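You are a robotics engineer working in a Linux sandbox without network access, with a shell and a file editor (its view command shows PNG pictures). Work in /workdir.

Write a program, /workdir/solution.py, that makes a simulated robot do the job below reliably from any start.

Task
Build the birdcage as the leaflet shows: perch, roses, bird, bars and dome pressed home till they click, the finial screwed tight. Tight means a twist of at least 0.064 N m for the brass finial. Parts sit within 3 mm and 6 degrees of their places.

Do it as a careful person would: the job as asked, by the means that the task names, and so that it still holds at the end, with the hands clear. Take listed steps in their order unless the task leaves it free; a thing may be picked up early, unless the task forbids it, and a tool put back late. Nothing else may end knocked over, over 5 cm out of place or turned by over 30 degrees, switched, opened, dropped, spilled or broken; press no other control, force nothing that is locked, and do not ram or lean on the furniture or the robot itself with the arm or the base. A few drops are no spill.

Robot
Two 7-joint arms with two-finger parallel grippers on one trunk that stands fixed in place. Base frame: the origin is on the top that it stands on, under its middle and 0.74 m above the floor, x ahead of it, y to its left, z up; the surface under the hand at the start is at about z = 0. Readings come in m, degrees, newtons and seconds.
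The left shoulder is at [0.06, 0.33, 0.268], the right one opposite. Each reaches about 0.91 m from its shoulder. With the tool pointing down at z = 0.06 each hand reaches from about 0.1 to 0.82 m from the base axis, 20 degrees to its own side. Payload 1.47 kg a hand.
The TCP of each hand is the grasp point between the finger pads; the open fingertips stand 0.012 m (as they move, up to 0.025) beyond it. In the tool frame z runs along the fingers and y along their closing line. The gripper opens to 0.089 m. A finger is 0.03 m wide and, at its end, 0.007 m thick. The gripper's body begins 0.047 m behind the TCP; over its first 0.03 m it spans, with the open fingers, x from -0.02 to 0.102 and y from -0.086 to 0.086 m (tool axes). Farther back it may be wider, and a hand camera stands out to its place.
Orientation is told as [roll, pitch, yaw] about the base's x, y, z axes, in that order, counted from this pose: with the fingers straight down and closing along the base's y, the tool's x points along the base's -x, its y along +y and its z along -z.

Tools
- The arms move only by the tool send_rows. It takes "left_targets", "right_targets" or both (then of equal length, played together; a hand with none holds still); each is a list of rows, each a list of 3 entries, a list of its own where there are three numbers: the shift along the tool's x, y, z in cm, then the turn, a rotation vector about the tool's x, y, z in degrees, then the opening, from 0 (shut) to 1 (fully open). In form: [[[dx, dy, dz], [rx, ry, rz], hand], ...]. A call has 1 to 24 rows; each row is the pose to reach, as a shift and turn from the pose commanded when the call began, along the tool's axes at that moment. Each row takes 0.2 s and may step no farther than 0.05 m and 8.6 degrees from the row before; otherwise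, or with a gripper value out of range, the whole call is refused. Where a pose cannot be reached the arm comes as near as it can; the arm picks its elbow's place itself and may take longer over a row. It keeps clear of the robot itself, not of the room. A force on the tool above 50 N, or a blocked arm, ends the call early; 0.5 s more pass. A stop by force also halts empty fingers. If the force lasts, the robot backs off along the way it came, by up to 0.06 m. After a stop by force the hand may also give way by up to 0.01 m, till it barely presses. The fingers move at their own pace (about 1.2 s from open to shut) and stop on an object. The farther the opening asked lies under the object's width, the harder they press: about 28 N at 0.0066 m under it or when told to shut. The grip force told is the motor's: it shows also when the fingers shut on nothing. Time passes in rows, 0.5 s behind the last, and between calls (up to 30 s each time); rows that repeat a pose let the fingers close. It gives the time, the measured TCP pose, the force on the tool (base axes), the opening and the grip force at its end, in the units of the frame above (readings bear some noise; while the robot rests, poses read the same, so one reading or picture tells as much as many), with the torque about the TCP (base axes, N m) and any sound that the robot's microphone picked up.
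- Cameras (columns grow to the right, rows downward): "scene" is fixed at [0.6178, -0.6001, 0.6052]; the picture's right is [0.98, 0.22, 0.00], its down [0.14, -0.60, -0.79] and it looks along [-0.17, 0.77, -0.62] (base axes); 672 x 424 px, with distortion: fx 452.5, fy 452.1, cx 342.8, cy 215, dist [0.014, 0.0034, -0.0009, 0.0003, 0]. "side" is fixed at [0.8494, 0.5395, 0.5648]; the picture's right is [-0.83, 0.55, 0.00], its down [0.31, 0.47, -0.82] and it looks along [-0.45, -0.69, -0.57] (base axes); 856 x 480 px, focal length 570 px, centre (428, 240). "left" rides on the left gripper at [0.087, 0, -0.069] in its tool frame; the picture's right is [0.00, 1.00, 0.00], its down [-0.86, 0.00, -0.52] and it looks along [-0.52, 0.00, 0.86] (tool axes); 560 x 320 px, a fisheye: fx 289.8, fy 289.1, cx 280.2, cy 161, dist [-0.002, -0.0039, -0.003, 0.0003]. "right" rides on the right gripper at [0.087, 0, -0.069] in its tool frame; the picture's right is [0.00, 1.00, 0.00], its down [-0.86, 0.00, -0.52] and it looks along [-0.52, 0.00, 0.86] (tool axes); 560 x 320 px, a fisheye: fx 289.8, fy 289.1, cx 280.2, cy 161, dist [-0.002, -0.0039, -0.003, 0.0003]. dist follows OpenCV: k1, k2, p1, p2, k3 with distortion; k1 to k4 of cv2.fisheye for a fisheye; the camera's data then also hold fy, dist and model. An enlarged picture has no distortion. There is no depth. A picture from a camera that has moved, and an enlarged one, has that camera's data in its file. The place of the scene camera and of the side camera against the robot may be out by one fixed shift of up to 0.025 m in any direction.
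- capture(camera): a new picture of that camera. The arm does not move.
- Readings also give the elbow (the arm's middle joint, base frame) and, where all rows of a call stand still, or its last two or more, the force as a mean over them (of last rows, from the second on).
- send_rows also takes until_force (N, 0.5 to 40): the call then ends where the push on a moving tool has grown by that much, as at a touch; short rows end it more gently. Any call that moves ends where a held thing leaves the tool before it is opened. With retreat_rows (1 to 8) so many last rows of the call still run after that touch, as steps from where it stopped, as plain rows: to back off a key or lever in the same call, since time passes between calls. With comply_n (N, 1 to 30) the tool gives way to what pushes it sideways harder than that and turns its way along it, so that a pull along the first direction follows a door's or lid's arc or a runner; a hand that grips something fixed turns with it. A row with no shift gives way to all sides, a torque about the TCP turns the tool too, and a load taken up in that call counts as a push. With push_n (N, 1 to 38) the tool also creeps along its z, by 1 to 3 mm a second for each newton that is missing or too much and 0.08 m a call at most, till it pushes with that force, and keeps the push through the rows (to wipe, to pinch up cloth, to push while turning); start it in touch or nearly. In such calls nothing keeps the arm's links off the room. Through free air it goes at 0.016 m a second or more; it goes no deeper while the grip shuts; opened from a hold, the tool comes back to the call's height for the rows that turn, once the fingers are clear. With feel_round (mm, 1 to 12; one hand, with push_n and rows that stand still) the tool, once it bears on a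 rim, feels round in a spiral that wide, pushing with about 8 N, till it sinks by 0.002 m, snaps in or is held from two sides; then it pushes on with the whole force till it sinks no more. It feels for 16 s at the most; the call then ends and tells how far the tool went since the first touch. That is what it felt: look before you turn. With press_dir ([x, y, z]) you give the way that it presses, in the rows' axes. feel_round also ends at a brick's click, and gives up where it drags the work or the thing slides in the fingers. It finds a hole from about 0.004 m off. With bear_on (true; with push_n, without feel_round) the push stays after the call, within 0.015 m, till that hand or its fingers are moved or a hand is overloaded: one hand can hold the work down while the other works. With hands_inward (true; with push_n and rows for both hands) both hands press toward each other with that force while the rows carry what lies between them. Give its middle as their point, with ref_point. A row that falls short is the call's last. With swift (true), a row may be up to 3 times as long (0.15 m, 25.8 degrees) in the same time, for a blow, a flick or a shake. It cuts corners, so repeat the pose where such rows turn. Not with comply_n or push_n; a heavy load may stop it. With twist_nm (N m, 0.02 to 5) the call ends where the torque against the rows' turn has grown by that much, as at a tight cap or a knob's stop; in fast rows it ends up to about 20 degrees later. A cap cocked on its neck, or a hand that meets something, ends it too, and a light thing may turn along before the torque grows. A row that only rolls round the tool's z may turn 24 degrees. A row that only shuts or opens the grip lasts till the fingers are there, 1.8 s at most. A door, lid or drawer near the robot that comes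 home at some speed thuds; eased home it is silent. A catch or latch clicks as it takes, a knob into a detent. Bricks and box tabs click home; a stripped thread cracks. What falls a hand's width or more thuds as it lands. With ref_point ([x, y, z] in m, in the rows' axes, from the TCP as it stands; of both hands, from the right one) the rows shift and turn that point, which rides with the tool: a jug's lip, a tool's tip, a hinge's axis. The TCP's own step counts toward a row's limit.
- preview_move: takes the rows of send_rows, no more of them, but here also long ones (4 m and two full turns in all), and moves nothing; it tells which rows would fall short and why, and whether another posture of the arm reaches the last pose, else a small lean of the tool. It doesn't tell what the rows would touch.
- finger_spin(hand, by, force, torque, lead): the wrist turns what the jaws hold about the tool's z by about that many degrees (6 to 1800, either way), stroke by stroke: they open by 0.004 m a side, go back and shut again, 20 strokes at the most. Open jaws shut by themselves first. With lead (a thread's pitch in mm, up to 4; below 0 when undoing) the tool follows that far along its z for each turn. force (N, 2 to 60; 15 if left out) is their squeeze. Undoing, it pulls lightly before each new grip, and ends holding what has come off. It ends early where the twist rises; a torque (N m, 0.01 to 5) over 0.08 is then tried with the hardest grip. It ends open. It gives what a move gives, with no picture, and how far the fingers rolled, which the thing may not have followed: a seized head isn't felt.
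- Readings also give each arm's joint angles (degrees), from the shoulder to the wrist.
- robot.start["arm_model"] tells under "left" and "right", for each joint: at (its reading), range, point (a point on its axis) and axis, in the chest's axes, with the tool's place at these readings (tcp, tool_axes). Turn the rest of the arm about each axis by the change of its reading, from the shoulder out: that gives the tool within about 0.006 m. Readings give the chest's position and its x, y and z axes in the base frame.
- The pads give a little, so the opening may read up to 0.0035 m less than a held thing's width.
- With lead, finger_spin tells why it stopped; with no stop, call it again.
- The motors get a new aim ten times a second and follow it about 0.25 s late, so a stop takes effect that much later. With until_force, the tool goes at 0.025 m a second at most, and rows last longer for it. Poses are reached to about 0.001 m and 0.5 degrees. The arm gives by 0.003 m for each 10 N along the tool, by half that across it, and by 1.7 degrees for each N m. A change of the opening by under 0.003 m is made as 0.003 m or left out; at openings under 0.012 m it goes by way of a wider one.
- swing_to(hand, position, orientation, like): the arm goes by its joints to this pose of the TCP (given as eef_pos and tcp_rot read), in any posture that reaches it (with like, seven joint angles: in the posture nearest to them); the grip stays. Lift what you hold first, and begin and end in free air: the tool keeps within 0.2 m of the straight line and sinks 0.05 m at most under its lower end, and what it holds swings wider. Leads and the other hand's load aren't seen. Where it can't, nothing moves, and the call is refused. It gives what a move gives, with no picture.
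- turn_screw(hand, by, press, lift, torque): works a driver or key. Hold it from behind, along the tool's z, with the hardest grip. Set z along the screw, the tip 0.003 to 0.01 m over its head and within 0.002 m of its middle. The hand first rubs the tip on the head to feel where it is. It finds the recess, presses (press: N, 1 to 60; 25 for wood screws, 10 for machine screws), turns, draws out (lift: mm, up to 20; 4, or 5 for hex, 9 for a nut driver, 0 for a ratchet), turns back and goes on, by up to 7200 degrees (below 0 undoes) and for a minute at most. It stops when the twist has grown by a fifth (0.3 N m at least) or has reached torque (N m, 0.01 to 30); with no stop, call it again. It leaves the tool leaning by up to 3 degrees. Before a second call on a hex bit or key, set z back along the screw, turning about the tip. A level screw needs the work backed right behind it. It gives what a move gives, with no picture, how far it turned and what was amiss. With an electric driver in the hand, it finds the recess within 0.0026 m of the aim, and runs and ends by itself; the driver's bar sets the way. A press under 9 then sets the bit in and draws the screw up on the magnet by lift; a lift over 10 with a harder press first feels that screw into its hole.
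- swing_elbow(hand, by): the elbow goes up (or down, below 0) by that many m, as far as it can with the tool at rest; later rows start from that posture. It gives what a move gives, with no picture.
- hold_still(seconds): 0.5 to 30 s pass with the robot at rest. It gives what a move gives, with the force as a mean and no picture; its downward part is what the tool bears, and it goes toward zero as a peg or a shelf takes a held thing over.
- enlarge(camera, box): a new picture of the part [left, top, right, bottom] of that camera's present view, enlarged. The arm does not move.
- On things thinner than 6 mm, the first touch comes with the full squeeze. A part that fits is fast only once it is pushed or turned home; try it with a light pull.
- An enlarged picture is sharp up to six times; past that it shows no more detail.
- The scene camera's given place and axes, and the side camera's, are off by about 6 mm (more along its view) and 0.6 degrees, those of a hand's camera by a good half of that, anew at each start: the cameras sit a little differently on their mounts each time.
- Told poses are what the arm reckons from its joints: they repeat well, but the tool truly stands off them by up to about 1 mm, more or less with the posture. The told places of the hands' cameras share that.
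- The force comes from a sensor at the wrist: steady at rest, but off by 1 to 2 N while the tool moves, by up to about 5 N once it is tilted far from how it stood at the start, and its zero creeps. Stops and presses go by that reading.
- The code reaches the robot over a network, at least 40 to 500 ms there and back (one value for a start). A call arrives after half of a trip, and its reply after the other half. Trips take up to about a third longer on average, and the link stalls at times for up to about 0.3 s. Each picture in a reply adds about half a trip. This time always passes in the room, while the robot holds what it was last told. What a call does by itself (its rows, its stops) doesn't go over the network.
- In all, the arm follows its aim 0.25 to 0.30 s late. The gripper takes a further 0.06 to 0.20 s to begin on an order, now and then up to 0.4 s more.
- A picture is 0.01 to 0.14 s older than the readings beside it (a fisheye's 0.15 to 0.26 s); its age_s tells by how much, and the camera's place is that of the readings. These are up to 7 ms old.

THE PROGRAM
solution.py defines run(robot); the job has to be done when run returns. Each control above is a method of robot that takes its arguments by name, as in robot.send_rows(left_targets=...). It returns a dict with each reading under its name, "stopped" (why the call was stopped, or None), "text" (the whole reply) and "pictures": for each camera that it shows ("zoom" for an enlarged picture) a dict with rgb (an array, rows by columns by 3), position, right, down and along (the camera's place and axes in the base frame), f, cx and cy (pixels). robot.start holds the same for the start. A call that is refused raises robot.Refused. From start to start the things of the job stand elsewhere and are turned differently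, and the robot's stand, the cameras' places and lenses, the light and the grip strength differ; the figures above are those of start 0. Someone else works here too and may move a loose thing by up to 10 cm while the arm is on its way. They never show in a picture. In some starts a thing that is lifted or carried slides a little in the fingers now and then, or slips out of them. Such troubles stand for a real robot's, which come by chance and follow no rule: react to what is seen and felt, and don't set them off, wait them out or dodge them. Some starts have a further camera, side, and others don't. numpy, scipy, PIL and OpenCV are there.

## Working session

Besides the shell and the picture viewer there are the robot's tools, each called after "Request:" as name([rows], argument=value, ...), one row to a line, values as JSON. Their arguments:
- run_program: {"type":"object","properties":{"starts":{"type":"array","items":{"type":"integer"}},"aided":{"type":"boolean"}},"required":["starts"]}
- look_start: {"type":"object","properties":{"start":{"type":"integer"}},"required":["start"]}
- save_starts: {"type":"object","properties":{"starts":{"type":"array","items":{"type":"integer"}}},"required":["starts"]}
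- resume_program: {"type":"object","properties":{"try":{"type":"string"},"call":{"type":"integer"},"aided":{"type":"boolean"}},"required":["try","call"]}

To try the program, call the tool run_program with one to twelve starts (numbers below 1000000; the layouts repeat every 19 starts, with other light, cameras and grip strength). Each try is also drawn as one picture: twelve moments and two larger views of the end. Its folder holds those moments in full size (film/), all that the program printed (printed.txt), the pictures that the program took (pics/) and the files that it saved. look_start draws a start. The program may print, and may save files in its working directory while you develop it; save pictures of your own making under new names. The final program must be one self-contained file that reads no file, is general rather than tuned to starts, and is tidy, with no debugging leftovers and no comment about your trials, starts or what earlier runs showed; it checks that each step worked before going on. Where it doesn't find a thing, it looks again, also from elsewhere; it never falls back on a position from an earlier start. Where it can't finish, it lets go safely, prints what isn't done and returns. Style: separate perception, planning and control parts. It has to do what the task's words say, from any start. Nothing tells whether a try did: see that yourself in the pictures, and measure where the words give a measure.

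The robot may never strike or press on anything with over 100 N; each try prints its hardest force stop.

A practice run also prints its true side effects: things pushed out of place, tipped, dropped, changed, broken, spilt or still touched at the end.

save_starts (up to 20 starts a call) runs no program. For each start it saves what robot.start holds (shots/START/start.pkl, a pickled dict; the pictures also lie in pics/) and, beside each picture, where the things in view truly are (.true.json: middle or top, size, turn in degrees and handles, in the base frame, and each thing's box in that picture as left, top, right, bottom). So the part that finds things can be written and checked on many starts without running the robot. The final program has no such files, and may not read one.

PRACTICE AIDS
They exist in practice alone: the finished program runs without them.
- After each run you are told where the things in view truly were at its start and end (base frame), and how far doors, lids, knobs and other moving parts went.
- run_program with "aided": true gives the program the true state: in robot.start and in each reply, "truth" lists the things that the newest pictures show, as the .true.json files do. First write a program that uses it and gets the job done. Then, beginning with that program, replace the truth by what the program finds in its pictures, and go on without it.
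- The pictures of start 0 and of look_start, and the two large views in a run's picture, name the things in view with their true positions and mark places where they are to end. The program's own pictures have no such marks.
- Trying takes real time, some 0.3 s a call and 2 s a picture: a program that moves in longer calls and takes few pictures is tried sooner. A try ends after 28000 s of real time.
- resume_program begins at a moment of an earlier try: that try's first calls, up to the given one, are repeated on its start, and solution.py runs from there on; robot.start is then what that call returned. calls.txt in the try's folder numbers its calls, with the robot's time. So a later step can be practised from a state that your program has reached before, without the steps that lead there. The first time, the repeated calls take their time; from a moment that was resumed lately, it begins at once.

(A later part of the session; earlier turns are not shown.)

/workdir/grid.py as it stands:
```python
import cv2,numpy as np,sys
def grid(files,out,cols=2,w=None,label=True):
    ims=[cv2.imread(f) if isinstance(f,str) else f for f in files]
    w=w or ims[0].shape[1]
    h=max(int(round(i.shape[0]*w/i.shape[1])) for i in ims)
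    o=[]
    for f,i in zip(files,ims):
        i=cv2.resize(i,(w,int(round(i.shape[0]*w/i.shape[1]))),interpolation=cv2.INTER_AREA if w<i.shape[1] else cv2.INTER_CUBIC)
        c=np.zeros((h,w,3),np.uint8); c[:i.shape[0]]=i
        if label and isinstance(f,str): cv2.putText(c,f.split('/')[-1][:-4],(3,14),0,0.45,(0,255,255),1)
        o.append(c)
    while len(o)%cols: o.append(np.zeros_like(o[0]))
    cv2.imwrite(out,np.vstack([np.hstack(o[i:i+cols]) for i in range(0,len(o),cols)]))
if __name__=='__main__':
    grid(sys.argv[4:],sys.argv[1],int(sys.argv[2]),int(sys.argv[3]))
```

```bash
cd /workdir && cat src/e_planning.py
```

```text
# ======================================================================================================
# Planning, part 1: the arms, the room they have, and the ways to hold each part
# ======================================================================================================

NO_WAY = float('inf')
GOOD_ENOUGH = 0.25        # a search doesn't go on for a saving as small as this
ROUGH = 45                # the cost of having to move a part before it can be taken properly
STAND_OFF = 45 * MM       # a hand comes in straight along its fingers from this far
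EASY_POSTURES = np.radians([(50, 0, -25, 100, 0, 75, 0), (80, 0, -55, 100, 0, 75, 0), (20, 0, 5, 100, 0, 75, 0)])
LINK_RADIUS = 0.05
REARMOST = -0.13          # the x behind which no link goes: the robot stands with its back to a wall


class Arm:
    """The kinematics of one arm; side is 1 for the left one and -1 for the right one."""

    def __init__(self, model, chest, side):
        self.side = side
        self.zero = np.radians(model['at'])
        self.low, self.high = np.radians(model['range']).T + np.radians([[6], [-6]])
        self.points, self.axes = carry(chest, model['point']), np.array(model['axis']) @ chest[:3, :3].T
        self.tool = chest @ pose(axes(model['tool_axes'][2], np.array(model['tool_axes'][0])), model['tcp'])
        self.shoulder = self.points[1]
        self.roll_sense = np.sign(self.axes[6] @ self.tool[:3, 2])

    def forward(self, joints):
        """The tool's pose, and a point on each joint's axis and that axis."""
        rotation, shift, points, directions = np.eye(3), ORIGIN, np.zeros((7, 3)), np.zeros((7, 3))
        for index, turned in enumerate(joints - self.zero):
            points[index], directions[index] = rotation @ self.points[index] + shift, rotation @ self.axes[index]
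            rotation = rotation @ cv2.Rodrigues(self.axes[index] * turned)[0]
            shift = points[index] - rotation @ self.points[index]
        return pose(rotation, shift) @ self.tool, points, directions

    def solve(self, tool, joints, wrap=False):
        """Joint angles near the given ones that reach this pose, or None; with wrap the wrist may roll right round."""
        for _ in range(40):
            reached, points, directions = self.forward(joints)
            error = twist_to(reached, tool) * (1, 1, 1, 0.3, 0.3, 0.3)
            size = np.linalg.norm(error)
            if size < 0.3 * MM:
                return joints if self.low[6] <= joints[6] <= self.high[6] else None
            slopes = np.vstack([np.cross(directions, reached[:3, 3] - points).T, 0.3 * directions.T])
            joints = joints + slopes.T @ np.linalg.solve(slopes @ slopes.T + 1e-4 * np.eye(6), error * min(1, 0.15 / size))
            roll = (joints[6] + np.pi) % (2 * np.pi) - np.pi if wrap else joints[6]
            joints = np.r_[np.clip(joints, self.low, self.high)[:6], roll]
        return None

    def rolled_towards(self, tool, joints):
        """These joint angles, with the last one set to bring the tool's x axis nearest to that of the pose."""
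        wanted = self.forward(joints)[0][:3, :3].T @ tool[:3, 0]
        return np.r_[joints[:6], joints[6] + self.roll_sense * np.radians(bearing(wanted))]

    def balls(self, joints):
        """The centres of balls that together make up the arm's links."""
        tool, points, directions = self.forward(joints)
        shoulder, wrist = points[1] - self.side * 0.085 * directions[1], points[5] + self.side * 0.045 * directions[5]
        corners = [shoulder, points[3], wrist, points[5], backed(tool, 0.2)[:3, 3]]
        return np.vstack([np.linspace(a, b, count) for a, b, count in zip(corners, corners[1:], (6, 6, 2, 3))])

    def strain(self, joints):
        room = np.minimum(joints - self.low, self.high - joints)
        return 0.3 * np.sum((joints - EASY_POSTURES[0]) ** 2 * (1, 1, 1, 1, 1, 1, 0.1)) + np.sum(np.maximum(0.3 - room, 0)) * 5


def box_gap(opening, points, most=0.03):
    """The least distance, up to most, between the gripper and points that are told in the tool's frame."""
    points = np.column_stack([points[:, 0], np.abs(points[:, 1]), points[:, 2]])
    for low, high in np.delete(gripper_boxes(opening), np.s_[4:8], axis=0):
        near = points[(points[:, 2] > low[2] - most) & (points[:, 2] < high[2] + most) & (points[:, 1] < high[1] + most)]
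        outside = np.maximum(np.maximum(low - near, near - high), 0)
        most = min(most, np.sqrt(np.einsum('ij,ij->i', outside, outside).min(initial=1)))
    return most


def crowding(gap, wanted=12 * MM):
    """The cost of passing this near to something."""
    return max(wanted / gap - 1, 0) if gap > wanted / 16 else NO_WAY


class Room:
    """What a hand has to keep clear of: the surfaces, the leaflet, the things and further points."""

    def __init__(self, scene, besides=(), further=()):
        self.scene = scene
        foot, low, high = scene.leaflet
        leaflet = block((0, low, 0), (0, high, LEAFLET_HEIGHT), 6 * MM)
        leaflet[:, 0] = np.polyval(foot, leaflet[:, 1]) - leaflet[:, 2] / LEAFLET_SLOPE
        clouds = [thing.cloud for thing in scene.things(*besides)]
        self.cloud = thinned(np.vstack([leaflet, *clouds, *further]), 2.5 * MM)
        self.tree = cKDTree(self.cloud)

    def height(self, points, margin=0.0):
        """How far the lowest of these points is above the table, or the board with a margin round it."""
        return np.min(points[:, 2] - self.scene.surface(points[:, :2], margin))

    def floor_gap(self, tool, opening, margin=0.0):
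        return self.height(carry(tool, np.vstack(gripper_solids(opening))), margin)

    def gripper_gap(self, tool, opening):
        local = carry(inverse(tool), self.cloud)
        return box_gap(opening, local[(local[:, 2] < 0.06) & (np.abs(local[:, 1]) < 0.12) & (np.abs(local[:, 0]) < 0.15)])

    def squeeze(self, tool, *openings):
        """The cost of the tightness in which a gripper comes in to a pose and works there with these openings."""
        if min(self.floor_gap(tool, opening) for opening in openings) < 1.2 * MM:
            return NO_WAY
        cost = crowding(min(self.gripper_gap(tool, opening) for opening in openings))
        for distance in (0.02, STAND_OFF) if cost < NO_WAY else ():
            cost = max(cost, crowding(self.gripper_gap(backed(tool, distance), max(openings))))
        return cost + 6 * (cost < NO_WAY and self.floor_gap(tool, max(openings), 3 * MM) < 0)

    def gap(self, points, most=0.1):
        return self.tree.query(points, distance_upper_bound=most)[0].min(initial=most)

    def links_gap(self, arm, joints):
        balls = arm.balls(joints)
        return min(self.gap(balls), self.height(balls), balls[:, 0].min() - REARMOST) - LINK_RADIUS

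    def sight_cost(self, point, camera):
        """The cost of the things that stand in the way of looking at a point."""
        way = np.linspace(point, camera, 40)
        return 3 * max(0.0, 1 - self.gap(way[way[:, 2] > point[2] + 0.018]) / 0.012)


@dataclass(frozen=True, eq=False)
class Grasp:
    tool: np.ndarray      # the tool's pose in the frame of the part
    width: float
    cost: float
    fits: bool            # whether the part can be fitted when it is held so
    rough: bool = False   # whether it is only good for moving the part to a free spot


def pinches(point, approach, closing, width, overlaps, offsets=(0,), cost=0.0, fits=False):
    """Grasps with the fingertips so many mm past a point and the fingers' middle so many mm beside it.

    The first overlap and the first offset are the best ones. The camera may be on either side.
    """
    approach = unit(approach)
    across = unit(np.cross(closing, approach))
    for (i, overlap), (j, offset), side in itertools.product(enumerate(overlaps), enumerate(offsets), (1, -1)):
        centre = (np.array(point) + overlap * approach + offset * across) * MM - fingertips(width * MM) * approach
        yield Grasp(pose(axes(approach, side * across), centre), width * MM, cost + 0.5 * i + 0.4 * j, fits)


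def leaning(point, width, overlaps, offsets, leans, cost=0.0):
    """Grasps across a part's z axis from its +x side, leaning by these angles towards its top."""
    return [grasp for lean in leans
            for grasp in pinches(point, turn(Y, -lean) @ -X, Y, width, overlaps, offsets, cost + abs(lean) / 40)]


def rolled(grasps, angles):
    return [replace(grasp, tool=pose(turn(Z, angle)) @ grasp.tool) for grasp in grasps for angle in angles]


TAIL = turn(Y, -32)
GRASPS = {
    perch: [*pinches((0, 0, 37), -Z, Y, 14, (14,), (0, 6), fits=True),
            *leaning((0, 0, 1.4), 18, (6, 3.5), (-6, 0, -11, 6, 11), (0, 15, -15, 30, -30)),
            *leaning((0, 0, -5), 8, (6, 4), (-12,), (0,), cost=2)],
    rose: [*pinches((0, 0, 6), -Z, Y, 31.7, (7, 6), (0, 4, 7, 9), fits=True),
           *(grasp for lean, offsets in ((8, (0, 5, -5, 9)), (16, (5, 9)))
             for grasp in pinches((0, 0, 6), turn(Y, lean) @ -Z, Y, 31.7, (7,), offsets, lean / 8, True)),
           *pinches((0, 0, 6), -Z, Y, 31.7, (4.3,), (0, 4, 7), 15, True),
           *pinches((0, 0, -6), Z, Y, 3.8, (3.5,), (0, 6, 11))],
    bird: [*pinches((3, 0, 14.5), -Z, Y, 22, (5.5,), (0, -6, 6), fits=True),
           *rolled(leaning((0, 0, -5), 3.8, (7, 4), (-12.3,), (0,)), range(0, 360, 15)),
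           *(grasp for side in (1, -1) for lean in (0, 20, -20) for grasp in pinches(
               (20, 0, 20) + 6 * TAIL[:, 0], TAIL @ turn(Z, lean) @ (side * Y), side * TAIL[:, 2], 4, (5,), (-12.5,), 3))],
    bar: [*pinches((0, 0, 96), -Z, Y, 12, (10,), fits=True),
          *(grasp for z, width, outward, cost in ((48, 6, 0, 0), (35, 6, 0, 0.4), (60, 6, 0, 0.8), (70, 6, 0, 1.2),
                                                  (24, 6, 0, 1.2), (2, 10, -9, 4), (96, 12, 9, 4))
            for lean, overlap, offset, extra in ((0, 3.5, outward, 0), (0, 2, outward, 6), (20, 2, -10.5, 5), (-20, 2, 10.5, 5),
                                                 (35, 2.3, -12.6, 5), (-35, 2.3, 12.6, 5))
            for grasp in leaning((0, 0, z), width, (overlap,), (offset,), (lean,), cost + extra))],
    ring: [*pinches((50.6, 0, 4.5), -Z, X, 19.8, (3.5, 2.2), fits=True),
           *rolled([grasp for lean in (0, 30, -30, 60, -60) for grasp in pinches(
               (52, 0, 4.5), turn(Z, lean) @ -X, Z, 9, (6, 1), (0, 9, -9), abs(lean) / 40)], (0, 15, 30))],
    dome: [*pinches((0, 0, 56), -Z, Y, 22, (5,), (0, 6), fits=True), *pinches((42.5, 0, 0), Z, X, 10.9, (2.5,)),
           *rolled(leaning((40, 0, 24), 3.2, (6,), (0,), (0, 20), cost=2), [22.5])],
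    finial: [*pinches((0, 0, 7.5), -Z, Y, 24, (3.5,), fits=True),
             *leaning((0, 0, 7.5), 24, (4,), (0, 8, -8), range(-75, 76, 15))],
}


def rough_grasps(thing):
    """Pinches from all sides in which the pads meet a thing at points that lie about opposite each other."""
    height = thing.middle[2] - thing.cloud[:, 2].min()
    for yaw, lean in itertools.product(range(0, 360, 15), (0, 15, -15, 30, -30, 45, 60)):
        frame = pose(turn(Z, yaw) @ turn(Y, lean) @ FINGERS_DOWN, thing.middle)
        cloud, rise = carry(inverse(frame), thing.cloud), frame[2, 0]
        offsets = np.arange(cloud[:, 0].min() - 9 * MM, cloud[:, 0].max() + 12 * MM, 6 * MM)
        for offset, clearance in itertools.product(offsets, (1.6 * MM, 6 * MM, 13 * MM)):
            tips = (height - clearance + offset * rise - 16 * MM * abs(rise)) / -frame[2, 2]
            pinched = cloud[(np.abs(cloud[:, 0] - offset) < 15 * MM) & (cloud[:, 2] < tips)]
            if len(pinched) < 10:
                continue
            low, high = pinched[:, 1].min(), pinched[:, 1].max()
            touches = np.array([pinched[np.abs(pinched[:, 1] - side) < 0.5 * MM].mean(0) for side in (low, high)])
            askew = np.linalg.norm((touches[1] - touches[0])[::2]) / (high - low + 4 * MM)
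            inside = min(tips - touches[:, 2].max(), 15 * MM - np.abs(touches[:, 0] - offset).max())
            if high - low < 0.07 and askew < 0.4 and inside > 1.5 * MM:
                tool = frame @ pose(position=(offset, (low + high) / 2, tips - fingertips(high - low)))
                cost = ROUGH + 15 * askew + 15 * MM / inside + 100 * abs(touches[:, 0].mean())
                cost += 20 * (thing.kind is rose and high - low < 0.027)      # its petals hold only across the rim
                yield Grasp(inverse(thing.place) @ tool, round(high - low, 3), cost, False, True)


# ======================================================================================================
# Planning, part 2: choosing hands, grasps, places and routes
# ======================================================================================================

@dataclass
class Pick:
    hand: 'Hand'
    grasp: Grasp
    tool: np.ndarray
    opening: float        # of the fingers while they come in


def cheapest(options, *further):
    """The least cost among (cost, option) pairs and its option, or None. Further costs are added as they are needed."""
    queue = [(cost, index, 0, option) for index, (cost, option) in enumerate(options) if cost < NO_WAY]
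    heapq.heapify(queue)
    while queue:
        cost, index, done, option = heapq.heappop(queue)
        if done == len(further):
            return cost + done * GOOD_ENOUGH, option
        cost += further[done](option) - GOOD_ENOUGH
        if cost < NO_WAY:
            heapq.heappush(queue, (cost, index, done + 1, option))
    return NO_WAY, None


def tilt_cost(tool):
    return (angle_between(tool[:3, 2], -Z) / 30) ** 2


def camera_aimed(hand, point, distance, along, fingers):
    """The tool pose at which a hand's camera looks along a direction at a point, with the fingers to one side."""
    down = axes(along, fingers)[:, 0]
    return pose(axes(along, np.cross(down, along)), point - distance * unit(along)) @ inverse(hand.eye)


@functools.lru_cache(maxsize=None)
def meeting_spots(side):
    """Costs and poses for a handover: z points from the giver to the taker, x halfway between their fingers."""
    return [(5 * height + (abs(yaw) + abs(lean)) / 60,
             pose(turn(Z, yaw) @ turn(Y, lean) @ axes(-side * Y, -Z), (0.46, 0, height)))
            for height, yaw, lean in itertools.product((0.1, 0.17, 0.28), (0, 30, -30), (0, -25))]


class Planner:
    def __init__(self, scene, hands):
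        self.scene, self.hands = scene, hands
        self.in_vain = []     # the poses from which parts were to be taken and were not

    def other(self, hand):
        return self.hands[self.hands[0] is hand]

    def rest(self, hand):
        side = hand.arm.side
        return fingers_down((0.42, self.scene.board[0][1, 3] + 0.42 * side, 0.3), 120 * side)

    def room_for(self, hand):
        """The room that a hand has, with the other one where it now is."""
        other = self.other(hand)
        links = other.arm.balls(other.joints)[6:, None] + ellipsoid(ORIGIN, LINK_RADIUS, count=60)
        further = [links.reshape(-1, 3), carry(other.pose, np.vstack(gripper_solids(other.opening)))]
< truncated lines 273-301 >
...n (0.11, 0.16, 0.23) for yaw in range(0, 360, 30)]
        return cheapest(options, lambda tool: room.sight_cost(point, (tool @ hand.eye)[:3, 3]),
                        lambda tool: crowding(room.gripper_gap(tool, hand.opening), 0.03),
                        lambda tool: self.posture(hand, tool, room)[0])[1]

    def seating(self, hand, kind, grip, goal, width):
        """The cost of fitting a part that has the pose grip in a hand, and the tool's pose for it."""
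        room, tools = Room(self.scene, [plinth]), [place @ inverse(grip) for place in kind.alike(goal)]
        clearance = carry(tools[0], np.vstack(gripper_solids(width)))[:, 2].min() - PLINTH_TOP
        return cheapest([(tilt_cost(tool) + crowding(clearance + kind.peg - kind.entry, 6 * MM), tool) for tool in tools],
                        lambda tool: room.squeeze(tool, width + 6 * MM), lambda tool: self.stance(hand, tool, room, goal[:3, 3]))

    def picking(self, thing, sequel):
        """The least cost of picking a thing up and going on from there, and the Pick for it."""
        best = self.best_pick(thing, thing.kind.alike(thing.place), GRASPS[thing.kind], sequel)
        if best[0] > ROUGH + 15 and thing.kind not in (bar, ring, dome):
            return min(best, self.best_pick(thing, [thing.place], rough_grasps(thing), lambda *_: 0), key=lambda pair: pair[0])
        return best

    def best_pick(self, thing, places, grasps, sequel):
        room, options = Room(self.scene, [thing]), []
        for place, grasp in itertools.product(places, grasps):
            tool = place @ grasp.tool
            if tool[2, 2] < -0.3:
                cost = grasp.cost + tilt_cost(tool) + 8 * tool[2, 1] ** 2 + (0 if grasp.fits else 12)
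                cost += 4 * sum(np.linalg.norm(twist_to(tried, tool) / spread(10, 25)) < 1 for tried in self.in_vain)
                options += [(cost + extra + max(0, -8 * hand.arm.side * tool[1, 3]),
                             Pick(hand, grasp, tool, round(grasp.width + 2 * slack * MM, 4)))
                            for hand in self.hands for slack, extra in ((6, 0), (4, 0.5), (2.5, 1.5))]
        return cheapest(options, lambda pick: room.squeeze(pick.tool, pick.grasp.width, pick.opening),
                        lambda pick: self.stance(pick.hand, pick.tool, room, thing.middle),
                        lambda pick: sequel(pick.hand, pick.grasp))

    def sequel(self, kind, goal):
        """A function that tells the cost of getting a part to its goal once a hand holds it by a grasp."""
        @functools.lru_cache(maxsize=None)
        def cost_of(hand, grasp):
            grip = inverse(grasp.tool)
            if grasp.fits:
                return self.seating(hand, kind, grip, goal, grasp.width)[0]
            cost = self.handover(hand, kind, grip, grasp.width)[0] / 3
            return cost if cost < NO_WAY else 20 + self.setting_down(hand, kind, grip, grasp.width)[0]

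        return cost_of

    def choosing(self, kind, sequel):
        """Of the loose things of a kind, the one that is in the way or else easiest to take, and its Pick or None."""
        things = self.scene.of_kind(kind)
        in_the_way = [thing for thing in things if thing.score > SURE and self.scene.on_plinth(thing.cloud[:, :2]).any()]
        picks = [(*self.picking(thing, sequel), thing) for thing in in_the_way or things]
        _, pick, thing = min(picks, default=(NO_WAY, None, None),
                             key=lambda option: min(option[0], 99) - 5 * option[2].score + 50 * (option[2].score < SURE))
        return thing, pick

    def still_good(self, pick, tool, thing):
        """Whether a Pick can be made with the tool at this pose in place of the planned one."""
        return (np.linalg.norm(twist_to(pick.tool, tool) / spread(8, 16)) < 1
                and Room(self.scene, [thing]).squeeze(shifted(tool, 1.5 * MM * Z), pick.grasp.width, pick.opening) < NO_WAY)

    def withdrawal(self, hand):
        """Two poses for a hand that has just grasped something: back along its fingers or else aside, and up till it is free."""
        room, rises = Room(self.scene), np.linspace(0.01, 0.13, 13)
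        ways = [-STAND_OFF * hand.aim[:3, 2]] + [length * (heading(yaw) + 0.2 * Z) for length in (0.006, 0.015, 0.04, 0.09)
                                                 for yaw in range(0, 360, 15)]

        def gaps(shifts):
            return np.array([self.gap_at(hand, shifted(hand.aim, shift), room) for shift in shifts])

        def rubbing(way):
            path = [*np.linspace(6 * MM * unit(way), way, int(np.linalg.norm(way) / (4 * MM))), *(way + np.outer(rises, Z))]
            return np.sum(np.maximum(1 - gaps(path) / (3 * MM), 0))

        _, way = cheapest([(min(index, 1), way) for index, way in enumerate(ways)], rubbing)
        rise = max(rises[gaps(way + np.outer(rises - 0.01, Z)) < 8 * MM], default=0)
        return shifted(hand.aim, way), shifted(hand.aim, way + rise * Z)

    def sighting(self, hand, tool):
        """Two poses from which a hand's camera sees the cage from different sides, the last being the given one."""
        room = Room(self.scene)
        pivot = pose(position=carry(tool, hand.load.place[:3, 3]))
        options = [(abs(abs(roll) - 90) / 30 + 30 * lift, shifted(pivot, lift * Z) @ pose(turn(Z, roll)) @ inverse(pivot) @ tool)
                   for roll in (90, -90, 60, -60, 120, -120) for lift in (0, 0.03, 0.07)]
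        _, other = cheapest(options,
                            lambda post: crowding(self.gap_at(hand, post, room), 0.02) + self.posture(hand, post, room)[0])
        return [other, tool]

    def handover(self, giver, kind, grip, opening):
        """The cost of handing a part over, and the giver's pose for it and the other hand's Pick."""
        taker, room, options = self.other(giver), Room(self.scene), []
        giver_cloud = np.vstack(gripper_solids(opening))
        for place, grasp in itertools.product(kind.alike(grip, 45), [grasp for grasp in GRASPS[kind] if grasp.fits]):
            local, spread_to = place @ grasp.tool, round(grasp.width + 12 * MM, 4)
            cramp = crowding(box_gap(spread_to, carry(inverse(local), giver_cloud), 6 * MM), 6 * MM)
            if cramp < NO_WAY:
                meeting = inverse(pose(axes(Z - local[:3, 2], Z + local[:3, 2] + X / 100), place[:3, 3]))
                for cost, spot in meeting_spots(giver.arm.side):
                    tool = spot @ meeting
                    options.append((grasp.cost + cramp + cost, (tool, Pick(taker, grasp, tool @ local, spread_to))))
        return cheapest(options, lambda option: crowding(room.gap(carry(option[0] @ grip, kind.shape.cloud)), 0.03),
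                        lambda option: (room.squeeze(option[0], opening + 12 * MM)
                                        + room.squeeze(option[1].tool, option[1].opening)),
                        lambda option: self.stance(giver, option[0], room) + self.stance(taker, option[1].tool, room))

    def free_spots(self, room, count=6):
        """The places on the board that lie farthest from everything."""
        spots = cells_of(TABLE)[::5, ::5].reshape(-1, 2)
        spots = spots[(self.scene.beyond_board(spots) < -0.04) & (np.abs(spots[:, 1]) < 0.3)]
        free = room.tree.query(np.insert(spots, 2, 0.03, axis=1))[0] + 0.1 * spots[:, 0]
        for _ in range(count):
            spot = spots[np.argmax(free)]
            free[np.linalg.norm(spots - spot, axis=1) < 0.08] = 0
            yield np.r_[spot, BOARD_HEIGHT]

    def setting_down(self, hand, kind, grip, opening):
        """The cost of setting a part down in a free spot, as handily as may be, and its pose there."""
        room, options = Room(self.scene), []
        for spot, (rank, (up, lift)) in itertools.product(self.free_spots(room), enumerate(kind.rests)):
            rest = resting(kind, up, 0)
            for place in kind.alike(rest) if lift == 0 else ():
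                for yaw in range(0, 360, 30) if (place @ inverse(grip))[2, 2] < -0.3 and abs(up[2]) < 1 else (0,):
                    there = pose(turn(Z, yaw), spot) @ place
                    options.append((9 * rank + tilt_cost(there @ inverse(grip)), there))

        def regrasp_cost(place):
            return NO_WAY if self.best_pick(Thing(kind, place), kind.alike(place), GRASPS[kind], lambda *_: 0)[1] is None else 0

        return cheapest(options,
                        lambda place: room.squeeze(shifted(place @ inverse(grip), 4 * MM * Z), opening, opening + 8 * MM),
                        lambda place: self.stance(hand, place @ inverse(grip), room), regrasp_cost)

    def lowering(self, hand):
        """A pose over a free spot from which a hand can go straight down till its load touches."""
        room, centred = Room(self.scene), pose(position=-hand.load.middle * (1, 1, 0))
        options = [(rank + abs(yaw - 130) / 100, fingers_down(spot + 0.2 * Z, yaw * hand.arm.side) @ centred)
                   for rank, spot in enumerate(self.free_spots(room)) for yaw in range(-50, 310, 30)]
        return cheapest(options, lambda tool: room.squeeze(shifted(tool, -0.17 * Z), hand.opening + 10 * MM),
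                        lambda tool: self.posture(hand, tool, room)[0] + self.stance(hand, shifted(tool, -0.17 * Z), room))[1]

    def tamping(self, hand, thing):
        """The pose at which a hand's shut fingers bear on the top of a fitted thing."""
        over = fingers_down((thing.kind.shape.cloud[:, 2].max() + fingertips(0)) * Z, 0)
        return self.seating(hand, thing.kind, inverse(over), thing.place, 0)[1]

    def gauging(self, hand):
        """A point, three poses in which a hand shows the foot of its load there, and the other hand's pose to see it."""
        room, watcher, side = Room(self.scene), self.other(hand), hand.arm.side
        foot = carry(hand.load.place, -hand.load.kind.peg / 2 * Z)
        options = []
        for x, y, height, yaw in itertools.product((0.47, 0.52, 0.42), (0, 0.08, -0.08), (0.09, 0.15, 0.24, 0.3), (0, 20, -20)):
            point, lean = np.array([x, y, height]), turn(Z, yaw) @ turn(X, -25 * side)
            shown = [pose(lean @ turn(Z, side * roll) @ FINGERS_DOWN, point) @ pose(position=-foot[2] * Z)
                     for roll in (40, 140, 240)]
            options.append((4 * height + 3 * abs(y) + abs(yaw) / 60,
                            (point, shown, camera_aimed(watcher, point, 0.2, lean @ (side * Y), Z))))

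        def view_cost(option):
            point, along = option[0], (option[2] @ watcher.eye)[:3, 2]
            behind = np.linspace(point - 0.2 * along, point + along * (point[2] - BOARD_HEIGHT) / -along[2], 50)
            return min(crowding(room.gap(behind), 0.025), 2) + crowding(room.gap(point[None]), 0.04)

        def poses(option):
            return [(watcher, option[2])] + [(hand, tool) for tool in option[1]]

        return cheapest(options, view_cost,
                        lambda option: sum(crowding(room.gripper_gap(tool, who.opening), 0.025) for who, tool in poses(option)),
                        lambda option: sum(self.posture(who, tool, room)[0] for who, tool in poses(option)) / 2)[1]

    def gap_at(self, hand, tool, room):
        """The least gap round a hand and its load at a pose."""
        gaps = [room.gripper_gap(tool, hand.opening), room.floor_gap(tool, hand.opening)]
        if hand.load:
            cloud = carry(tool, hand.load.cloud)
            gaps += [room.gap(cloud, 0.03), room.height(cloud)]
        return min(gaps)

    def passable(self, hand, start, end, room):
        """Whether the arm, the gripper and the load keep clear of everything on a swing between two postures.

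        The tool may go as even turns of the joints take it, in a straight line, or anywhere between the two.
        """
        count = int(np.abs((end - start) * (3, 3, 3, 3, 2, 2, 1)).max() / 0.1) + 2
        first, last = (hand.arm.forward(joints)[0][:3, 3] for joints in (start, end))
        least = min(room.links_gap(hand.arm, start) - MM, MM)
        for joints, straight in zip(np.linspace(start, end, count), np.linspace(first, last, count)):
            tool = hand.arm.forward(joints)[0]
            aside = straight - tool[:3, 3]
            shifts = np.linspace(ORIGIN, aside, int(np.linalg.norm(aside) / 0.02 + 1.8))
            margin = 15 * MM + 0.1 * min(np.linalg.norm(straight - first), np.linalg.norm(straight - last), 0.1)
            if room.links_gap(hand.arm, joints) < least or any(self.gap_at(hand, shifted(tool, shift), room) < margin
                                                               for shift in shifts):
                return False
        return True

    def lifts(self, hand, tool, room):
        """The heights above a pose to and from which a hand can go straight."""
        least = min(self.gap_at(hand, tool, room), 8 * MM) - MM
        free = itertools.takewhile(lambda lift: self.gap_at(hand, shifted(tool, lift * Z), room) > least,
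                                   np.arange(17) * 15 * MM)
        return list(free)[::3]

    def routes(self, hand, tool):
        """Ways to a pose: a pose straight above the hand, one above the aim, and a posture for that.

        The lowest way comes first. Where the robot doesn't take that it may go round about, so the highest ones follow.
        """
        room, here = self.room_for(hand), hand.aim
        starts = {rise: hand.arm.solve(shifted(here, rise * Z), hand.joints) for rise in self.lifts(hand, here, room)}
        ends = {drop: self.posture(hand, shifted(tool, drop * Z), room)[1] for drop in self.lifts(hand, tool, room)}
        pairs = sorted(itertools.product(starts, ends), key=sum)

        def free(pairs):
            for rise, drop in pairs:
                start, end = starts[rise], ends[drop]
                if start is not None and end is not None and self.passable(hand, start, end, room):
                    yield shifted(here, rise * Z), shifted(tool, drop * Z), end

        return itertools.chain(itertools.islice(free(pairs), 1), itertools.islice(free(reversed(pairs)), 7))

    def way_out(self, hand):
        """A pose nearby that a hemmed-in hand reaches by going straight, best along its fingers; None if it has room."""
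        room, here = self.room_for(hand), hand.pose

        def tightness(tool):
            joints = hand.arm.solve(tool, hand.joints)
            gap = -0.02 if joints is None else min(self.gap_at(hand, tool, room), room.links_gap(hand.arm, joints) + 0.01)
            return max(1 - gap / 0.02, 0) ** 2

        ways = [-here[:3, 2], Z] + [unit(heading(yaw) + rise * Z) for rise in (1, 0.1) for yaw in range(0, 360, 30)]
        return None if tightness(here) == 0 else cheapest(
            [(0.5 * min(index, 1), shifted(here, STAND_OFF * way)) for index, way in enumerate(ways)],
            lambda tool: sum(tightness(between(here, tool, share)) for share in np.linspace(0.1, 1, 10)))[1]
```

```bash
cd /workdir && sed -n 270,304p src/e_planning.py; grep -n "def fit_held" -A28 src/d_finding.py; grep -n "^bird" -B1 -A14 src/b_shapes.py
```

```text
        other = self.other(hand)
        links = other.arm.balls(other.joints)[6:, None] + ellipsoid(ORIGIN, LINK_RADIUS, count=60)
        further = [links.reshape(-1, 3), carry(other.pose, np.vstack(gripper_solids(other.opening)))]
        if other.load:
            further.append(carry(other.pose, other.load.cloud))
        return Room(self.scene, further=further)

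    def posture(self, hand, tool, room):
        """The cost of reaching a pose and the joint angles for it."""
        best = NO_WAY, None
        for easy in EASY_POSTURES:
            joints = hand.arm.solve(tool, hand.arm.rolled_towards(tool, easy), wrap=True)
            if joints is not None:
                cramp = crowding(room.links_gap(hand.arm, joints), 15 * MM)
                best = min(best, (hand.arm.strain(joints) + cramp, joints), key=lambda pair: pair[0])
                if cramp == 0:
                    break
        return best

    def stance(self, hand, tool, room, watched=None):
        """The cost of the posture in which a hand comes in to a pose, with a point in sight."""
        strain, joints = self.posture(hand, backed(tool, STAND_OFF), room)
        if joints is None or hand.arm.solve(tool, joints) is None:
            return NO_WAY
        return strain + (0 if watched is None else room.sight_cost(watched, (backed(tool, STAND_OFF) @ hand.eye)[:3, 3]))

    def viewpoint(self, hand, thing, unlike=None):
        """A pose from which a hand's camera sees a thing well, from another side than from the pose unlike."""
        room, point = Room(self.scene, [thing]), thing.middle
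        options = [(2 * rise + (0 if unlike is None else 3 * max(0, heading(yaw) @ -unlike[:3, 0] - 0.2)),
                    fingers_down((*point[:2], thing.cloud[:, 2].max() + rise), yaw))
                   for rise in (0.11, 0.16, 0.23) for yaw in range(0, 360, 30)]
        return cheapest(options, lambda tool: room.sight_cost(point, (tool @ hand.eye)[:3, 3]),
                        lambda tool: crowding(room.gripper_gap(tool, hand.opening), 0.03),
                        lambda tool: self.posture(hand, tool, room)[0])[1]
193:def fit_held(load, views):
194-    """Fits a thing in the fingers to views from all round it: first as a whole, then by the peg that has to enter."""
195-    shape, peg = load.kind.shape, -load.kind.peg / 2 * Z
196-    foot = shape.partly(lambda points: points[:, 2] < 0.5 * MM)
197-    first = fit_swung(foot if load.kind is rose else shape, load.place, views, camera_leeway=spread(1, 0.1))
198-    if load.kind is finial:
199-        return first
200-    views = [replace(view, camera=view.camera @ first.camera_error) for view in views]
201-    return fit(foot, first.place, views, spread(1, 0.3), 1.5 * MM, carry(first.place, peg), spread(0.3, 0.01))
202-
203-
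204-def rose_marks(view, point):
205-    """A rose near a point shows its bud or its calyx: which, at what pixel, and the hull round its petals; or None."""
206-    size, (column, row) = view.pixel_size(point), view.project(point)[0]
207-    rows, columns = np.ogrid[:len(view.hidden), :len(view.hidden[0])]
208-    near = (view.hidden == 0) & (np.hypot(columns - column, rows - row) < 0.03 / size)
209-    mauve, green = (view.picture.coloured(colour) & near for colour in rose.colour.split())
210-    lightness, red, yellow = np.moveaxis(view.picture.smooth, 2, 0)
211-
212-    def peak(image):
213-        return np.unravel_index(np.argmax(cv2.GaussianBlur(np.float32(image), (0, 0), 3 * MM / size)), image.shape)
214-
215-    def patch(mask, pixel):
216-        labels = cv2.connectedComponents(np.uint8(cv2.GaussianBlur(np.float32(mask), (0, 0), 1.2 * MM / size) > 0.08))[1]
217-        return mask & (labels == labels[pixel]) & (np.hypot(columns - pixel[1], rows - pixel[0]) < 0.022 / size)
218-
219-    def hull(mask):
220-        return np.float32(cv2.convexHull(cv2.findNonZero(np.uint8(mask))))
221-
126-dome = Kind('dome', DOME, 'white', 1, 45, ((Z, 0), ((0.78, 0, -0.63), 0)), 7 * MM, 3.2 * MM)
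127:bird = Kind('bird', BIRD, 'blue', 1, 360,
128-            (*(((-0.07, side * 0.94, tilt), 0) for tilt in (-0.35, 0.35) for side in (-1, 1)), (Z, 5)), 9 * MM)
129-rose = Kind('rose', ROSE, 'mauve green', 2, 0,
130-            ((Z, 0), ((0.65, 0, 0.76), 0), (Z, 5), ((0.53, 0, -0.85), 0), (-Z, 0)), 9 * MM, 3.5 * MM, 14)
131-finial = Kind('finial', FINIAL, 'brass', 1, 0, ((Z, 0), ((0.79, 0, -0.61), 0), (X, 0)), 9 * MM)
132-perch = Kind('perch', PERCH, 'wood', 1, 0, (((1, 0, -0.055), 0),), 10 * MM)
133-bar = Kind('bar', BAR, 'white', 8, 0, ((X, 0),), 10 * MM)
134-stand = Kind('stand', STAND, 'wood', 24, 0, ((Z, 0),))
135-
136-# What each part is fitted to, in the plinth's frame.
137-HOLES = Shape(PLINTH_BODY, PLINTH_HOLES, True)
138-HOSTS = {perch: HOLES, rose: HOLES, bird: HOLES, bar: HOLES,
139-         ring: Shape([solid / MM + hole for hole in BAR_HOLES for solid in BAR.solids[2:]]),
140-         dome: Shape(annulus(43, 61, 100, 109), [(hole + (0, 0, 109), 3.4) for hole in BAR_HOLES], True),
141-         finial: Shape([solid / MM + (0, 0, 109) for solid in DOME.solids], [((0, 0, 171), 10), ((0, 0, 180), 2.2)])}
```

```bash
cd /workdir && P=runs/057_start192/pics; mkdir -p v && python3 grid.py v/b192.png 4 330 $P/404_zoom.png $P/409_zoom.png $P/420_zoom.png $P/423_zoom.png $P/427_zoom.png $P/431_zoom.png $P/434_zoom.png $P/460_zoom.png $P/464_zoom.png $P/476_zoom.png $P/487_zoom.png $P/490_zoom.png
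```

```text
(no output)
```

View /workdir/v/b192.png

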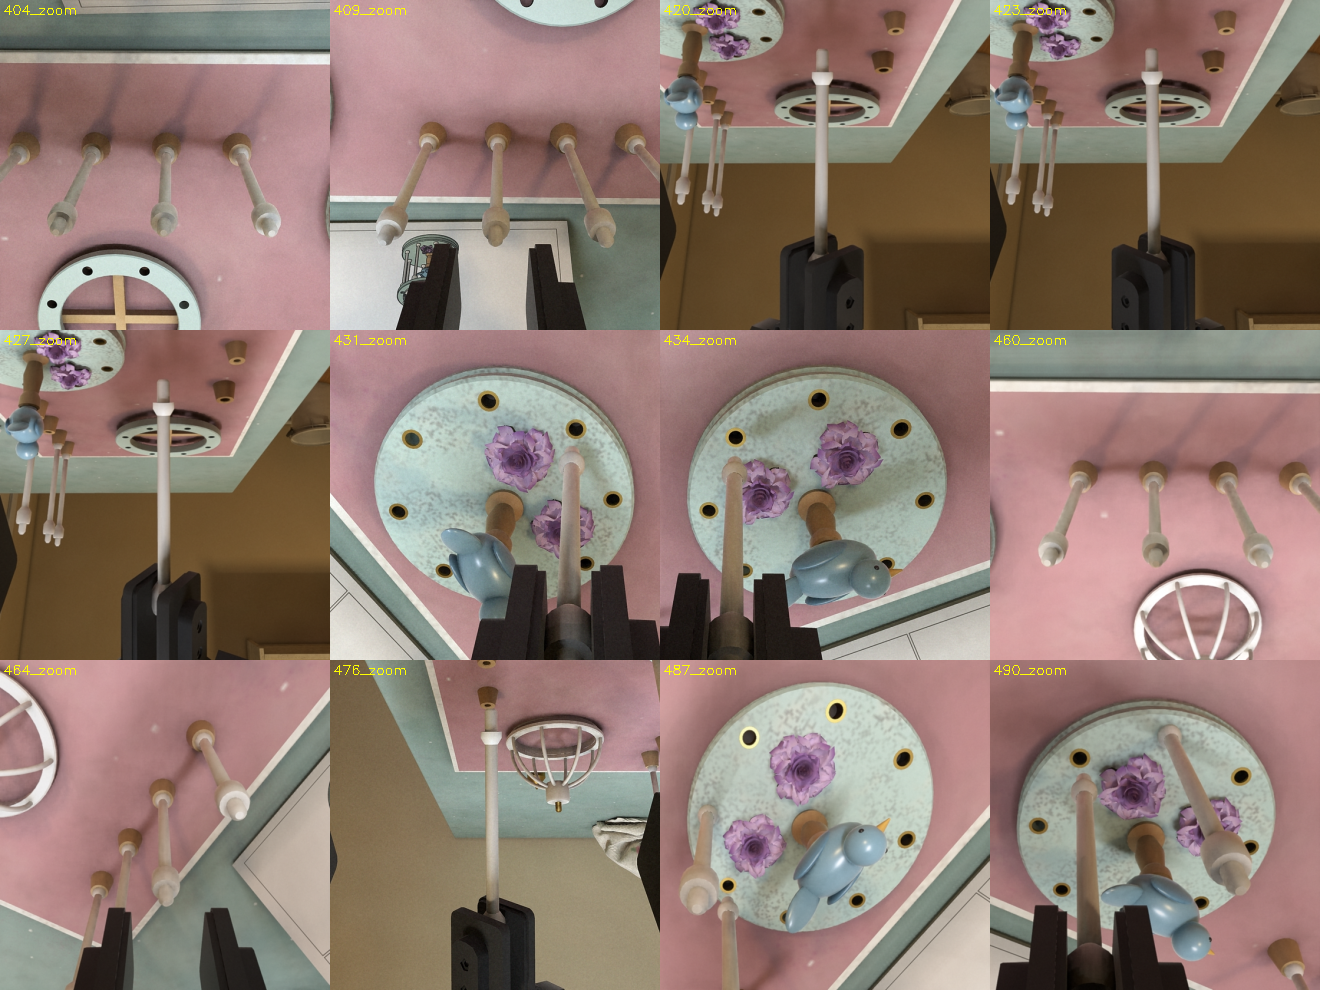

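```bash
cd /workdir && P=runs/057_start192/pics; python3 grid.py v/b192.png 4 330 $P/303_zoom.png $P/309_zoom.png $P/312_zoom.png $P/316_zoom.png $P/320_zoom.png $P/335_zoom.png $P/339_zoom.png $P/350_zoom.png $P/365_zoom.png $P/368_zoom.png $P/371_zoom.png $P/378_zoom.png;  awk '$2>420 && $2<592' runs/057_start192/calls.txt | tr -s ' ' | awk '{printf "%s:%s:%s  ", $1,$2,substr($4,1,5)}'; cat dev/lib.py | head -80; grep -n "^def fit" -A3 src/c_vision.py src/d_finding.py | head -60
```

```text
249:422.2:swing  250:423.3:hold_  251:423.4:enlar  252:426.5:send_  253:428.2:swing  254:429.2:hold_  255:429.3:enlar  256:430.5:send_  257:433.1:send_  258:434.5:send_  259:436.2:send_  260:437.5:send_  261:438.7:send_  262:440.3:send_  263:441.1:send_  264:444.9:swing  265:448.4:swing  266:449.5:hold_  267:449.6:enlar  268:450.9:send_  269:453.8:swing  270:455.6:send_  271:456.6:hold_  272:456.7:enlar  273:459.7:swing  274:460.7:hold_  275:460.8:enlar  276:464.6:swing  277:466.4:swing  278:467.4:hold_  279:467.5:enlar  280:470.2:swing  281:471.2:send_  282:472.2:hold_  283:472.3:enlar  284:474.4:send_  285:477.0:send_  286:478.0:send_  287:479.0:send_  288:480.0:send_  289:481.0:send_  290:482.2:send_  291:483.8:send_  292:485.0:send_  293:486.2:send_  294:490.1:swing  295:495.0:swing  296:496.1:hold_  297:496.1:enlar  298:498.5:send_  299:503.5:swing  300:504.5:hold_  301:504.6:enlar  302:505.6:send_  303:508.1:send_  304:509.6:send_  305:510.9:send_  306:512.6:send_  307:514.2:send_  308:516.7:swing  309:519.1:swing  310:520.1:hold_  311:520.2:enlar  312:521.3:hold_  313:521.4:enlar  314:522.3:send_  315:524.9:send_  316:526.5:send_  317:527.9:send_  318:529.4:send_  319:531.4:send_  320:533.8:swing  321:535.8:send_  322:539.3:swing  323:542.8:swing  324:544.0:hold_  325:544.0:enlar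  326:547.0:swing  327:548.0:hold_  328:548.1:enlar  329:551.0:swing  330:552.1:hold_  331:552.2:enlar  332:555.9:swing  333:557.8:swing  334:558.8:hold_  335:558.9:enlar  336:561.7:swing  337:562.8:hold_  338:562.8:enlar  339:565.0:send_  340:567.6:send_  341:568.4:send_  342:569.4:send_  343:572.0:send_  344:573.0:send_  345:574.0:send_  346:575.0:send_  347:576.0:send_  348:577.0:send_  349:577.9:send_  350:578.9:send_  351:579.9:send_  352:580.9:send_  353:581.9:send_  354:582.9:send_  355:583.9:send_  356:585.5:send_  357:586.7:send_  358:588.3:send_  359:589.5:send_  360:591.0:swing  import pickle,glob,sys,time
sys.path.insert(0,'/workdir')
from grid import grid
import os
def note(*a,**k): pass
for _f in sorted(glob.glob('/workdir/src/*.py')):
    if os.path.basename(_f)[0]<=os.environ.get('UPTO','z'): exec(compile(open(_f).read(),_f,'exec'))
np.set_printoptions(precision=4,suppress=True,linewidth=170)
CAM0=pose(np.array([[0,1,0],[-0.856,0,-0.517],[-0.517,0,0.856]]).T,[0.087,0,-0.068]); CAM0[:3,:3]=Rotation.from_matrix(CAM0[:3,:3]).as_matrix()
def tool_of(st,h): return pose(Rotation.from_euler('xyz',st[h+'_tcp_rot'],degrees=True).as_matrix()@FINGERS_DOWN,st[h+'_eef_pos'])
class Rec:
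    def __init__(s,run):
        s.run=run; s.d={t[0]:t for t in pickle.load(open(f'/workdir/runs/{run}/rec.pkl','rb'))}; s.eye={'left':CAM0,'right':CAM0}
    def load(s):
        e=pickle.load(open('/workdir/dev/eyes.pkl','rb'))[s.run]; s.eye,s.plinth=e; return s
    def bgr(s,tag): return cv2.imread(f'/workdir/runs/{s.run}/{tag}.png')
    def tool(s,tag,h=None): return tool_of(s.d[tag][2],h or s.d[tag][4])
    def truth(s,name,tag=None):
        out={}
        for t in ([s.d[tag]] if tag else s.d.values()):
            for x in t[3]:
                if name in x['name']: out[tuple(x['centre'])]=x
        return list(out.values())
    def view(s,tag):
        _,p,st,tr,h=s.d[tag]; p=dict(p); p['rgb']=s.bgr(tag)[:,:,::-1].copy(); pic=Picture(p,board_hue(s.bgr(f'sv_{h}1' if f'sv_{h}1' in s.d else f'cal_{h}1')[:,:,::-1])); pic.bgr=s.bgr(tag)
        v=View(pic,tool_of(st,h)@s.eye[h],np.zeros(pic.bgr.shape[:2],np.uint8))
        return v.behind(gripper_solids(st[h+'_grip_width'])[:8],tool_of(st,h))
    def calibrate(s,verbose=False):
        for h in('left','right'):
            vs=[s.view(f'cal_{h}{i}') for i in range(3)]
            f=fit(PLINTH,pose(position=[0.38,0,0.028]),vs,spread((5,5,0.05),(0.2,0.2,3)),reach=0.012,camera_leeway=spread(4,0.5))
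            s.eye[h]=CAM0@f.camera_error; s.plinth=f.place
            if verbose: print(s.run,h,round(f.score,2),f.place[:3,3],np.degrees(turn_vector(f.place[:3,:3])).round(2),(f.camera_error[:3,3]*1000).round(2),np.degrees(turn_vector(f.camera_error[:3,:3])).round(2))
        return s
def bright(im,g=0.7): return (255*(im/255.)**g).astype(np.uint8)
def overlay(view,items,im=None,col=(0,255,0),k=1):
    im=bright(view.picture.bgr) if im is None else im
    im=im.copy(); im[view.hidden>0]=im[view.hidden>0]//2+np.uint8([60,0,0])
    if k!=1: im=cv2.resize(im,None,fx=k,fy=k,interpolation=cv2.INTER_CUBIC)
    for sh,pl in items:
        for u in joined(outline(sh,pl,view))[1]: cv2.circle(im,tuple(np.round(((u+0.5)*k-0.5)*16).astype(int)),12,col,-1,cv2.LINE_AA,4)
    return im
def ortho(view,O,U,V,ur,vr,s=20,step=2):
    """mm ranges; s px per mm"""
    us=np.arange(ur[0],ur[1],1/s); vs=np.arange(vr[1],vr[0],-1/s); uu,vv=np.meshgrid(us,vs)
    q=view.project(O+uu.reshape(-1,1)*MM*U+vv.reshape(-1,1)*MM*V).reshape(*uu.shape,2)
    im=bright(sampled(view.picture.bgr,q),0.6); ov=im.copy()
    for u in np.arange(np.ceil(ur[0]/step)*step,ur[1],step):
        x=int((u-ur[0])*s); cv2.line(ov,(x,0),(x,9999),(255,255,0) if round(u)%10 else (0,0,255),1)
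    for v in np.arange(np.ceil(vr[0]/step)*step,vr[1],step):
        y=int((vr[1]-v)*s); cv2.line(ov,(0,y),(9999,y),(255,255,0) if round(v)%10 else (0,0,255),1)
    im=cv2.addWeighted(im,0.8,ov,0.2,0)
    for u in np.arange(np.ceil(ur[0]/10)*10,ur[1],10): cv2.putText(im,f'{u:.0f}',(int((u-ur[0])*s),12),0,0.4,(0,255,255),1)
    for v in np.arange(np.ceil(vr[0]/10)*10,vr[1],10): cv2.putText(im,f'{v:.0f}',(0,int((vr[1]-v)*s)),0,0.4,(0,255,255),1)
    return im
def lying(shape,c,hd,tilt,roll=0):
    R=turn(Z,hd)@turn(Y,tilt)@turn(Z,roll); return pose(R,np.array(c)-R@shape.middle)
def flat(v,P,ur,vr,s,U=None):
    O=P[:3,3]; z=P[:3,2]; U=unit(np.cross(z,v.camera[:3,3]-O)) if U is None else U; return ortho(v,O,U,z,ur,vr,s)
src/c_vision.py:234:def fit(shape, guess, views, leeway, reach=4 * MM, pivot=None, camera_leeway=FIXED):
src/c_vision.py-235-    """The pose near the guess at which the shape's outline lies best on the edges of all the views."""
src/c_vision.py-236-    pivot = carry(guess, shape.middle) if pivot is None else pivot
src/c_vision.py-237-    scale = np.r_[leeway, camera_leeway]
--
src/c_vision.py:284:def fit_round(shape, guess, views, leeway, reach):
src/c_vision.py-285-    """A fit from several turns about the shape's axis: a few degrees lay one edge of a thin rib on its other edge."""
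src/c_vision.py-286-    return max((fit(shape, guess @ pose(turn(Z, angle)), views, leeway, reach) for angle in range(-20, 21, 4)),
src/c_vision.py-287-               key=lambda result: result.score)
--
src/d_finding.py:182:def fit_swung(shape, guess, views, **options):
src/d_finding.py-183-    """A fit, in the tool's frame, of a thing that may have swung round the line between the pads."""
src/d_finding.py-184-    def fitted(angle):
src/d_finding.py-185-        swung = twisted(guess, np.r_[ORIGIN, np.radians(angle) * Y], 20 * MM * Z)
--
src/d_finding.py:193:def fit_held(load, views):
src/d_finding.py-194-    """Fits a thing in the fingers to views from all round it: first as a whole, then by the peg that has to enter."""
src/d_finding.py-195-    shape, peg = load.kind.shape, -load.kind.peg / 2 * Z
src/d_finding.py-196-    foot = shape.partly(lambda points: points[:, 2] < 0.5 * MM)
--
src/d_finding.py:248:def fit_rose(guesses, views):
src/d_finding.py-249-    """A rose's ragged edge tells little; it is placed, from the best of these guesses, by its marks and its hull."""
src/d_finding.py-250-    middle = carry(guesses[0], ROSE.middle)
src/d_finding.py-251-    sightings = [(view, *marks) for view in views for marks in [rose_marks(view, middle)] if marks]
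```

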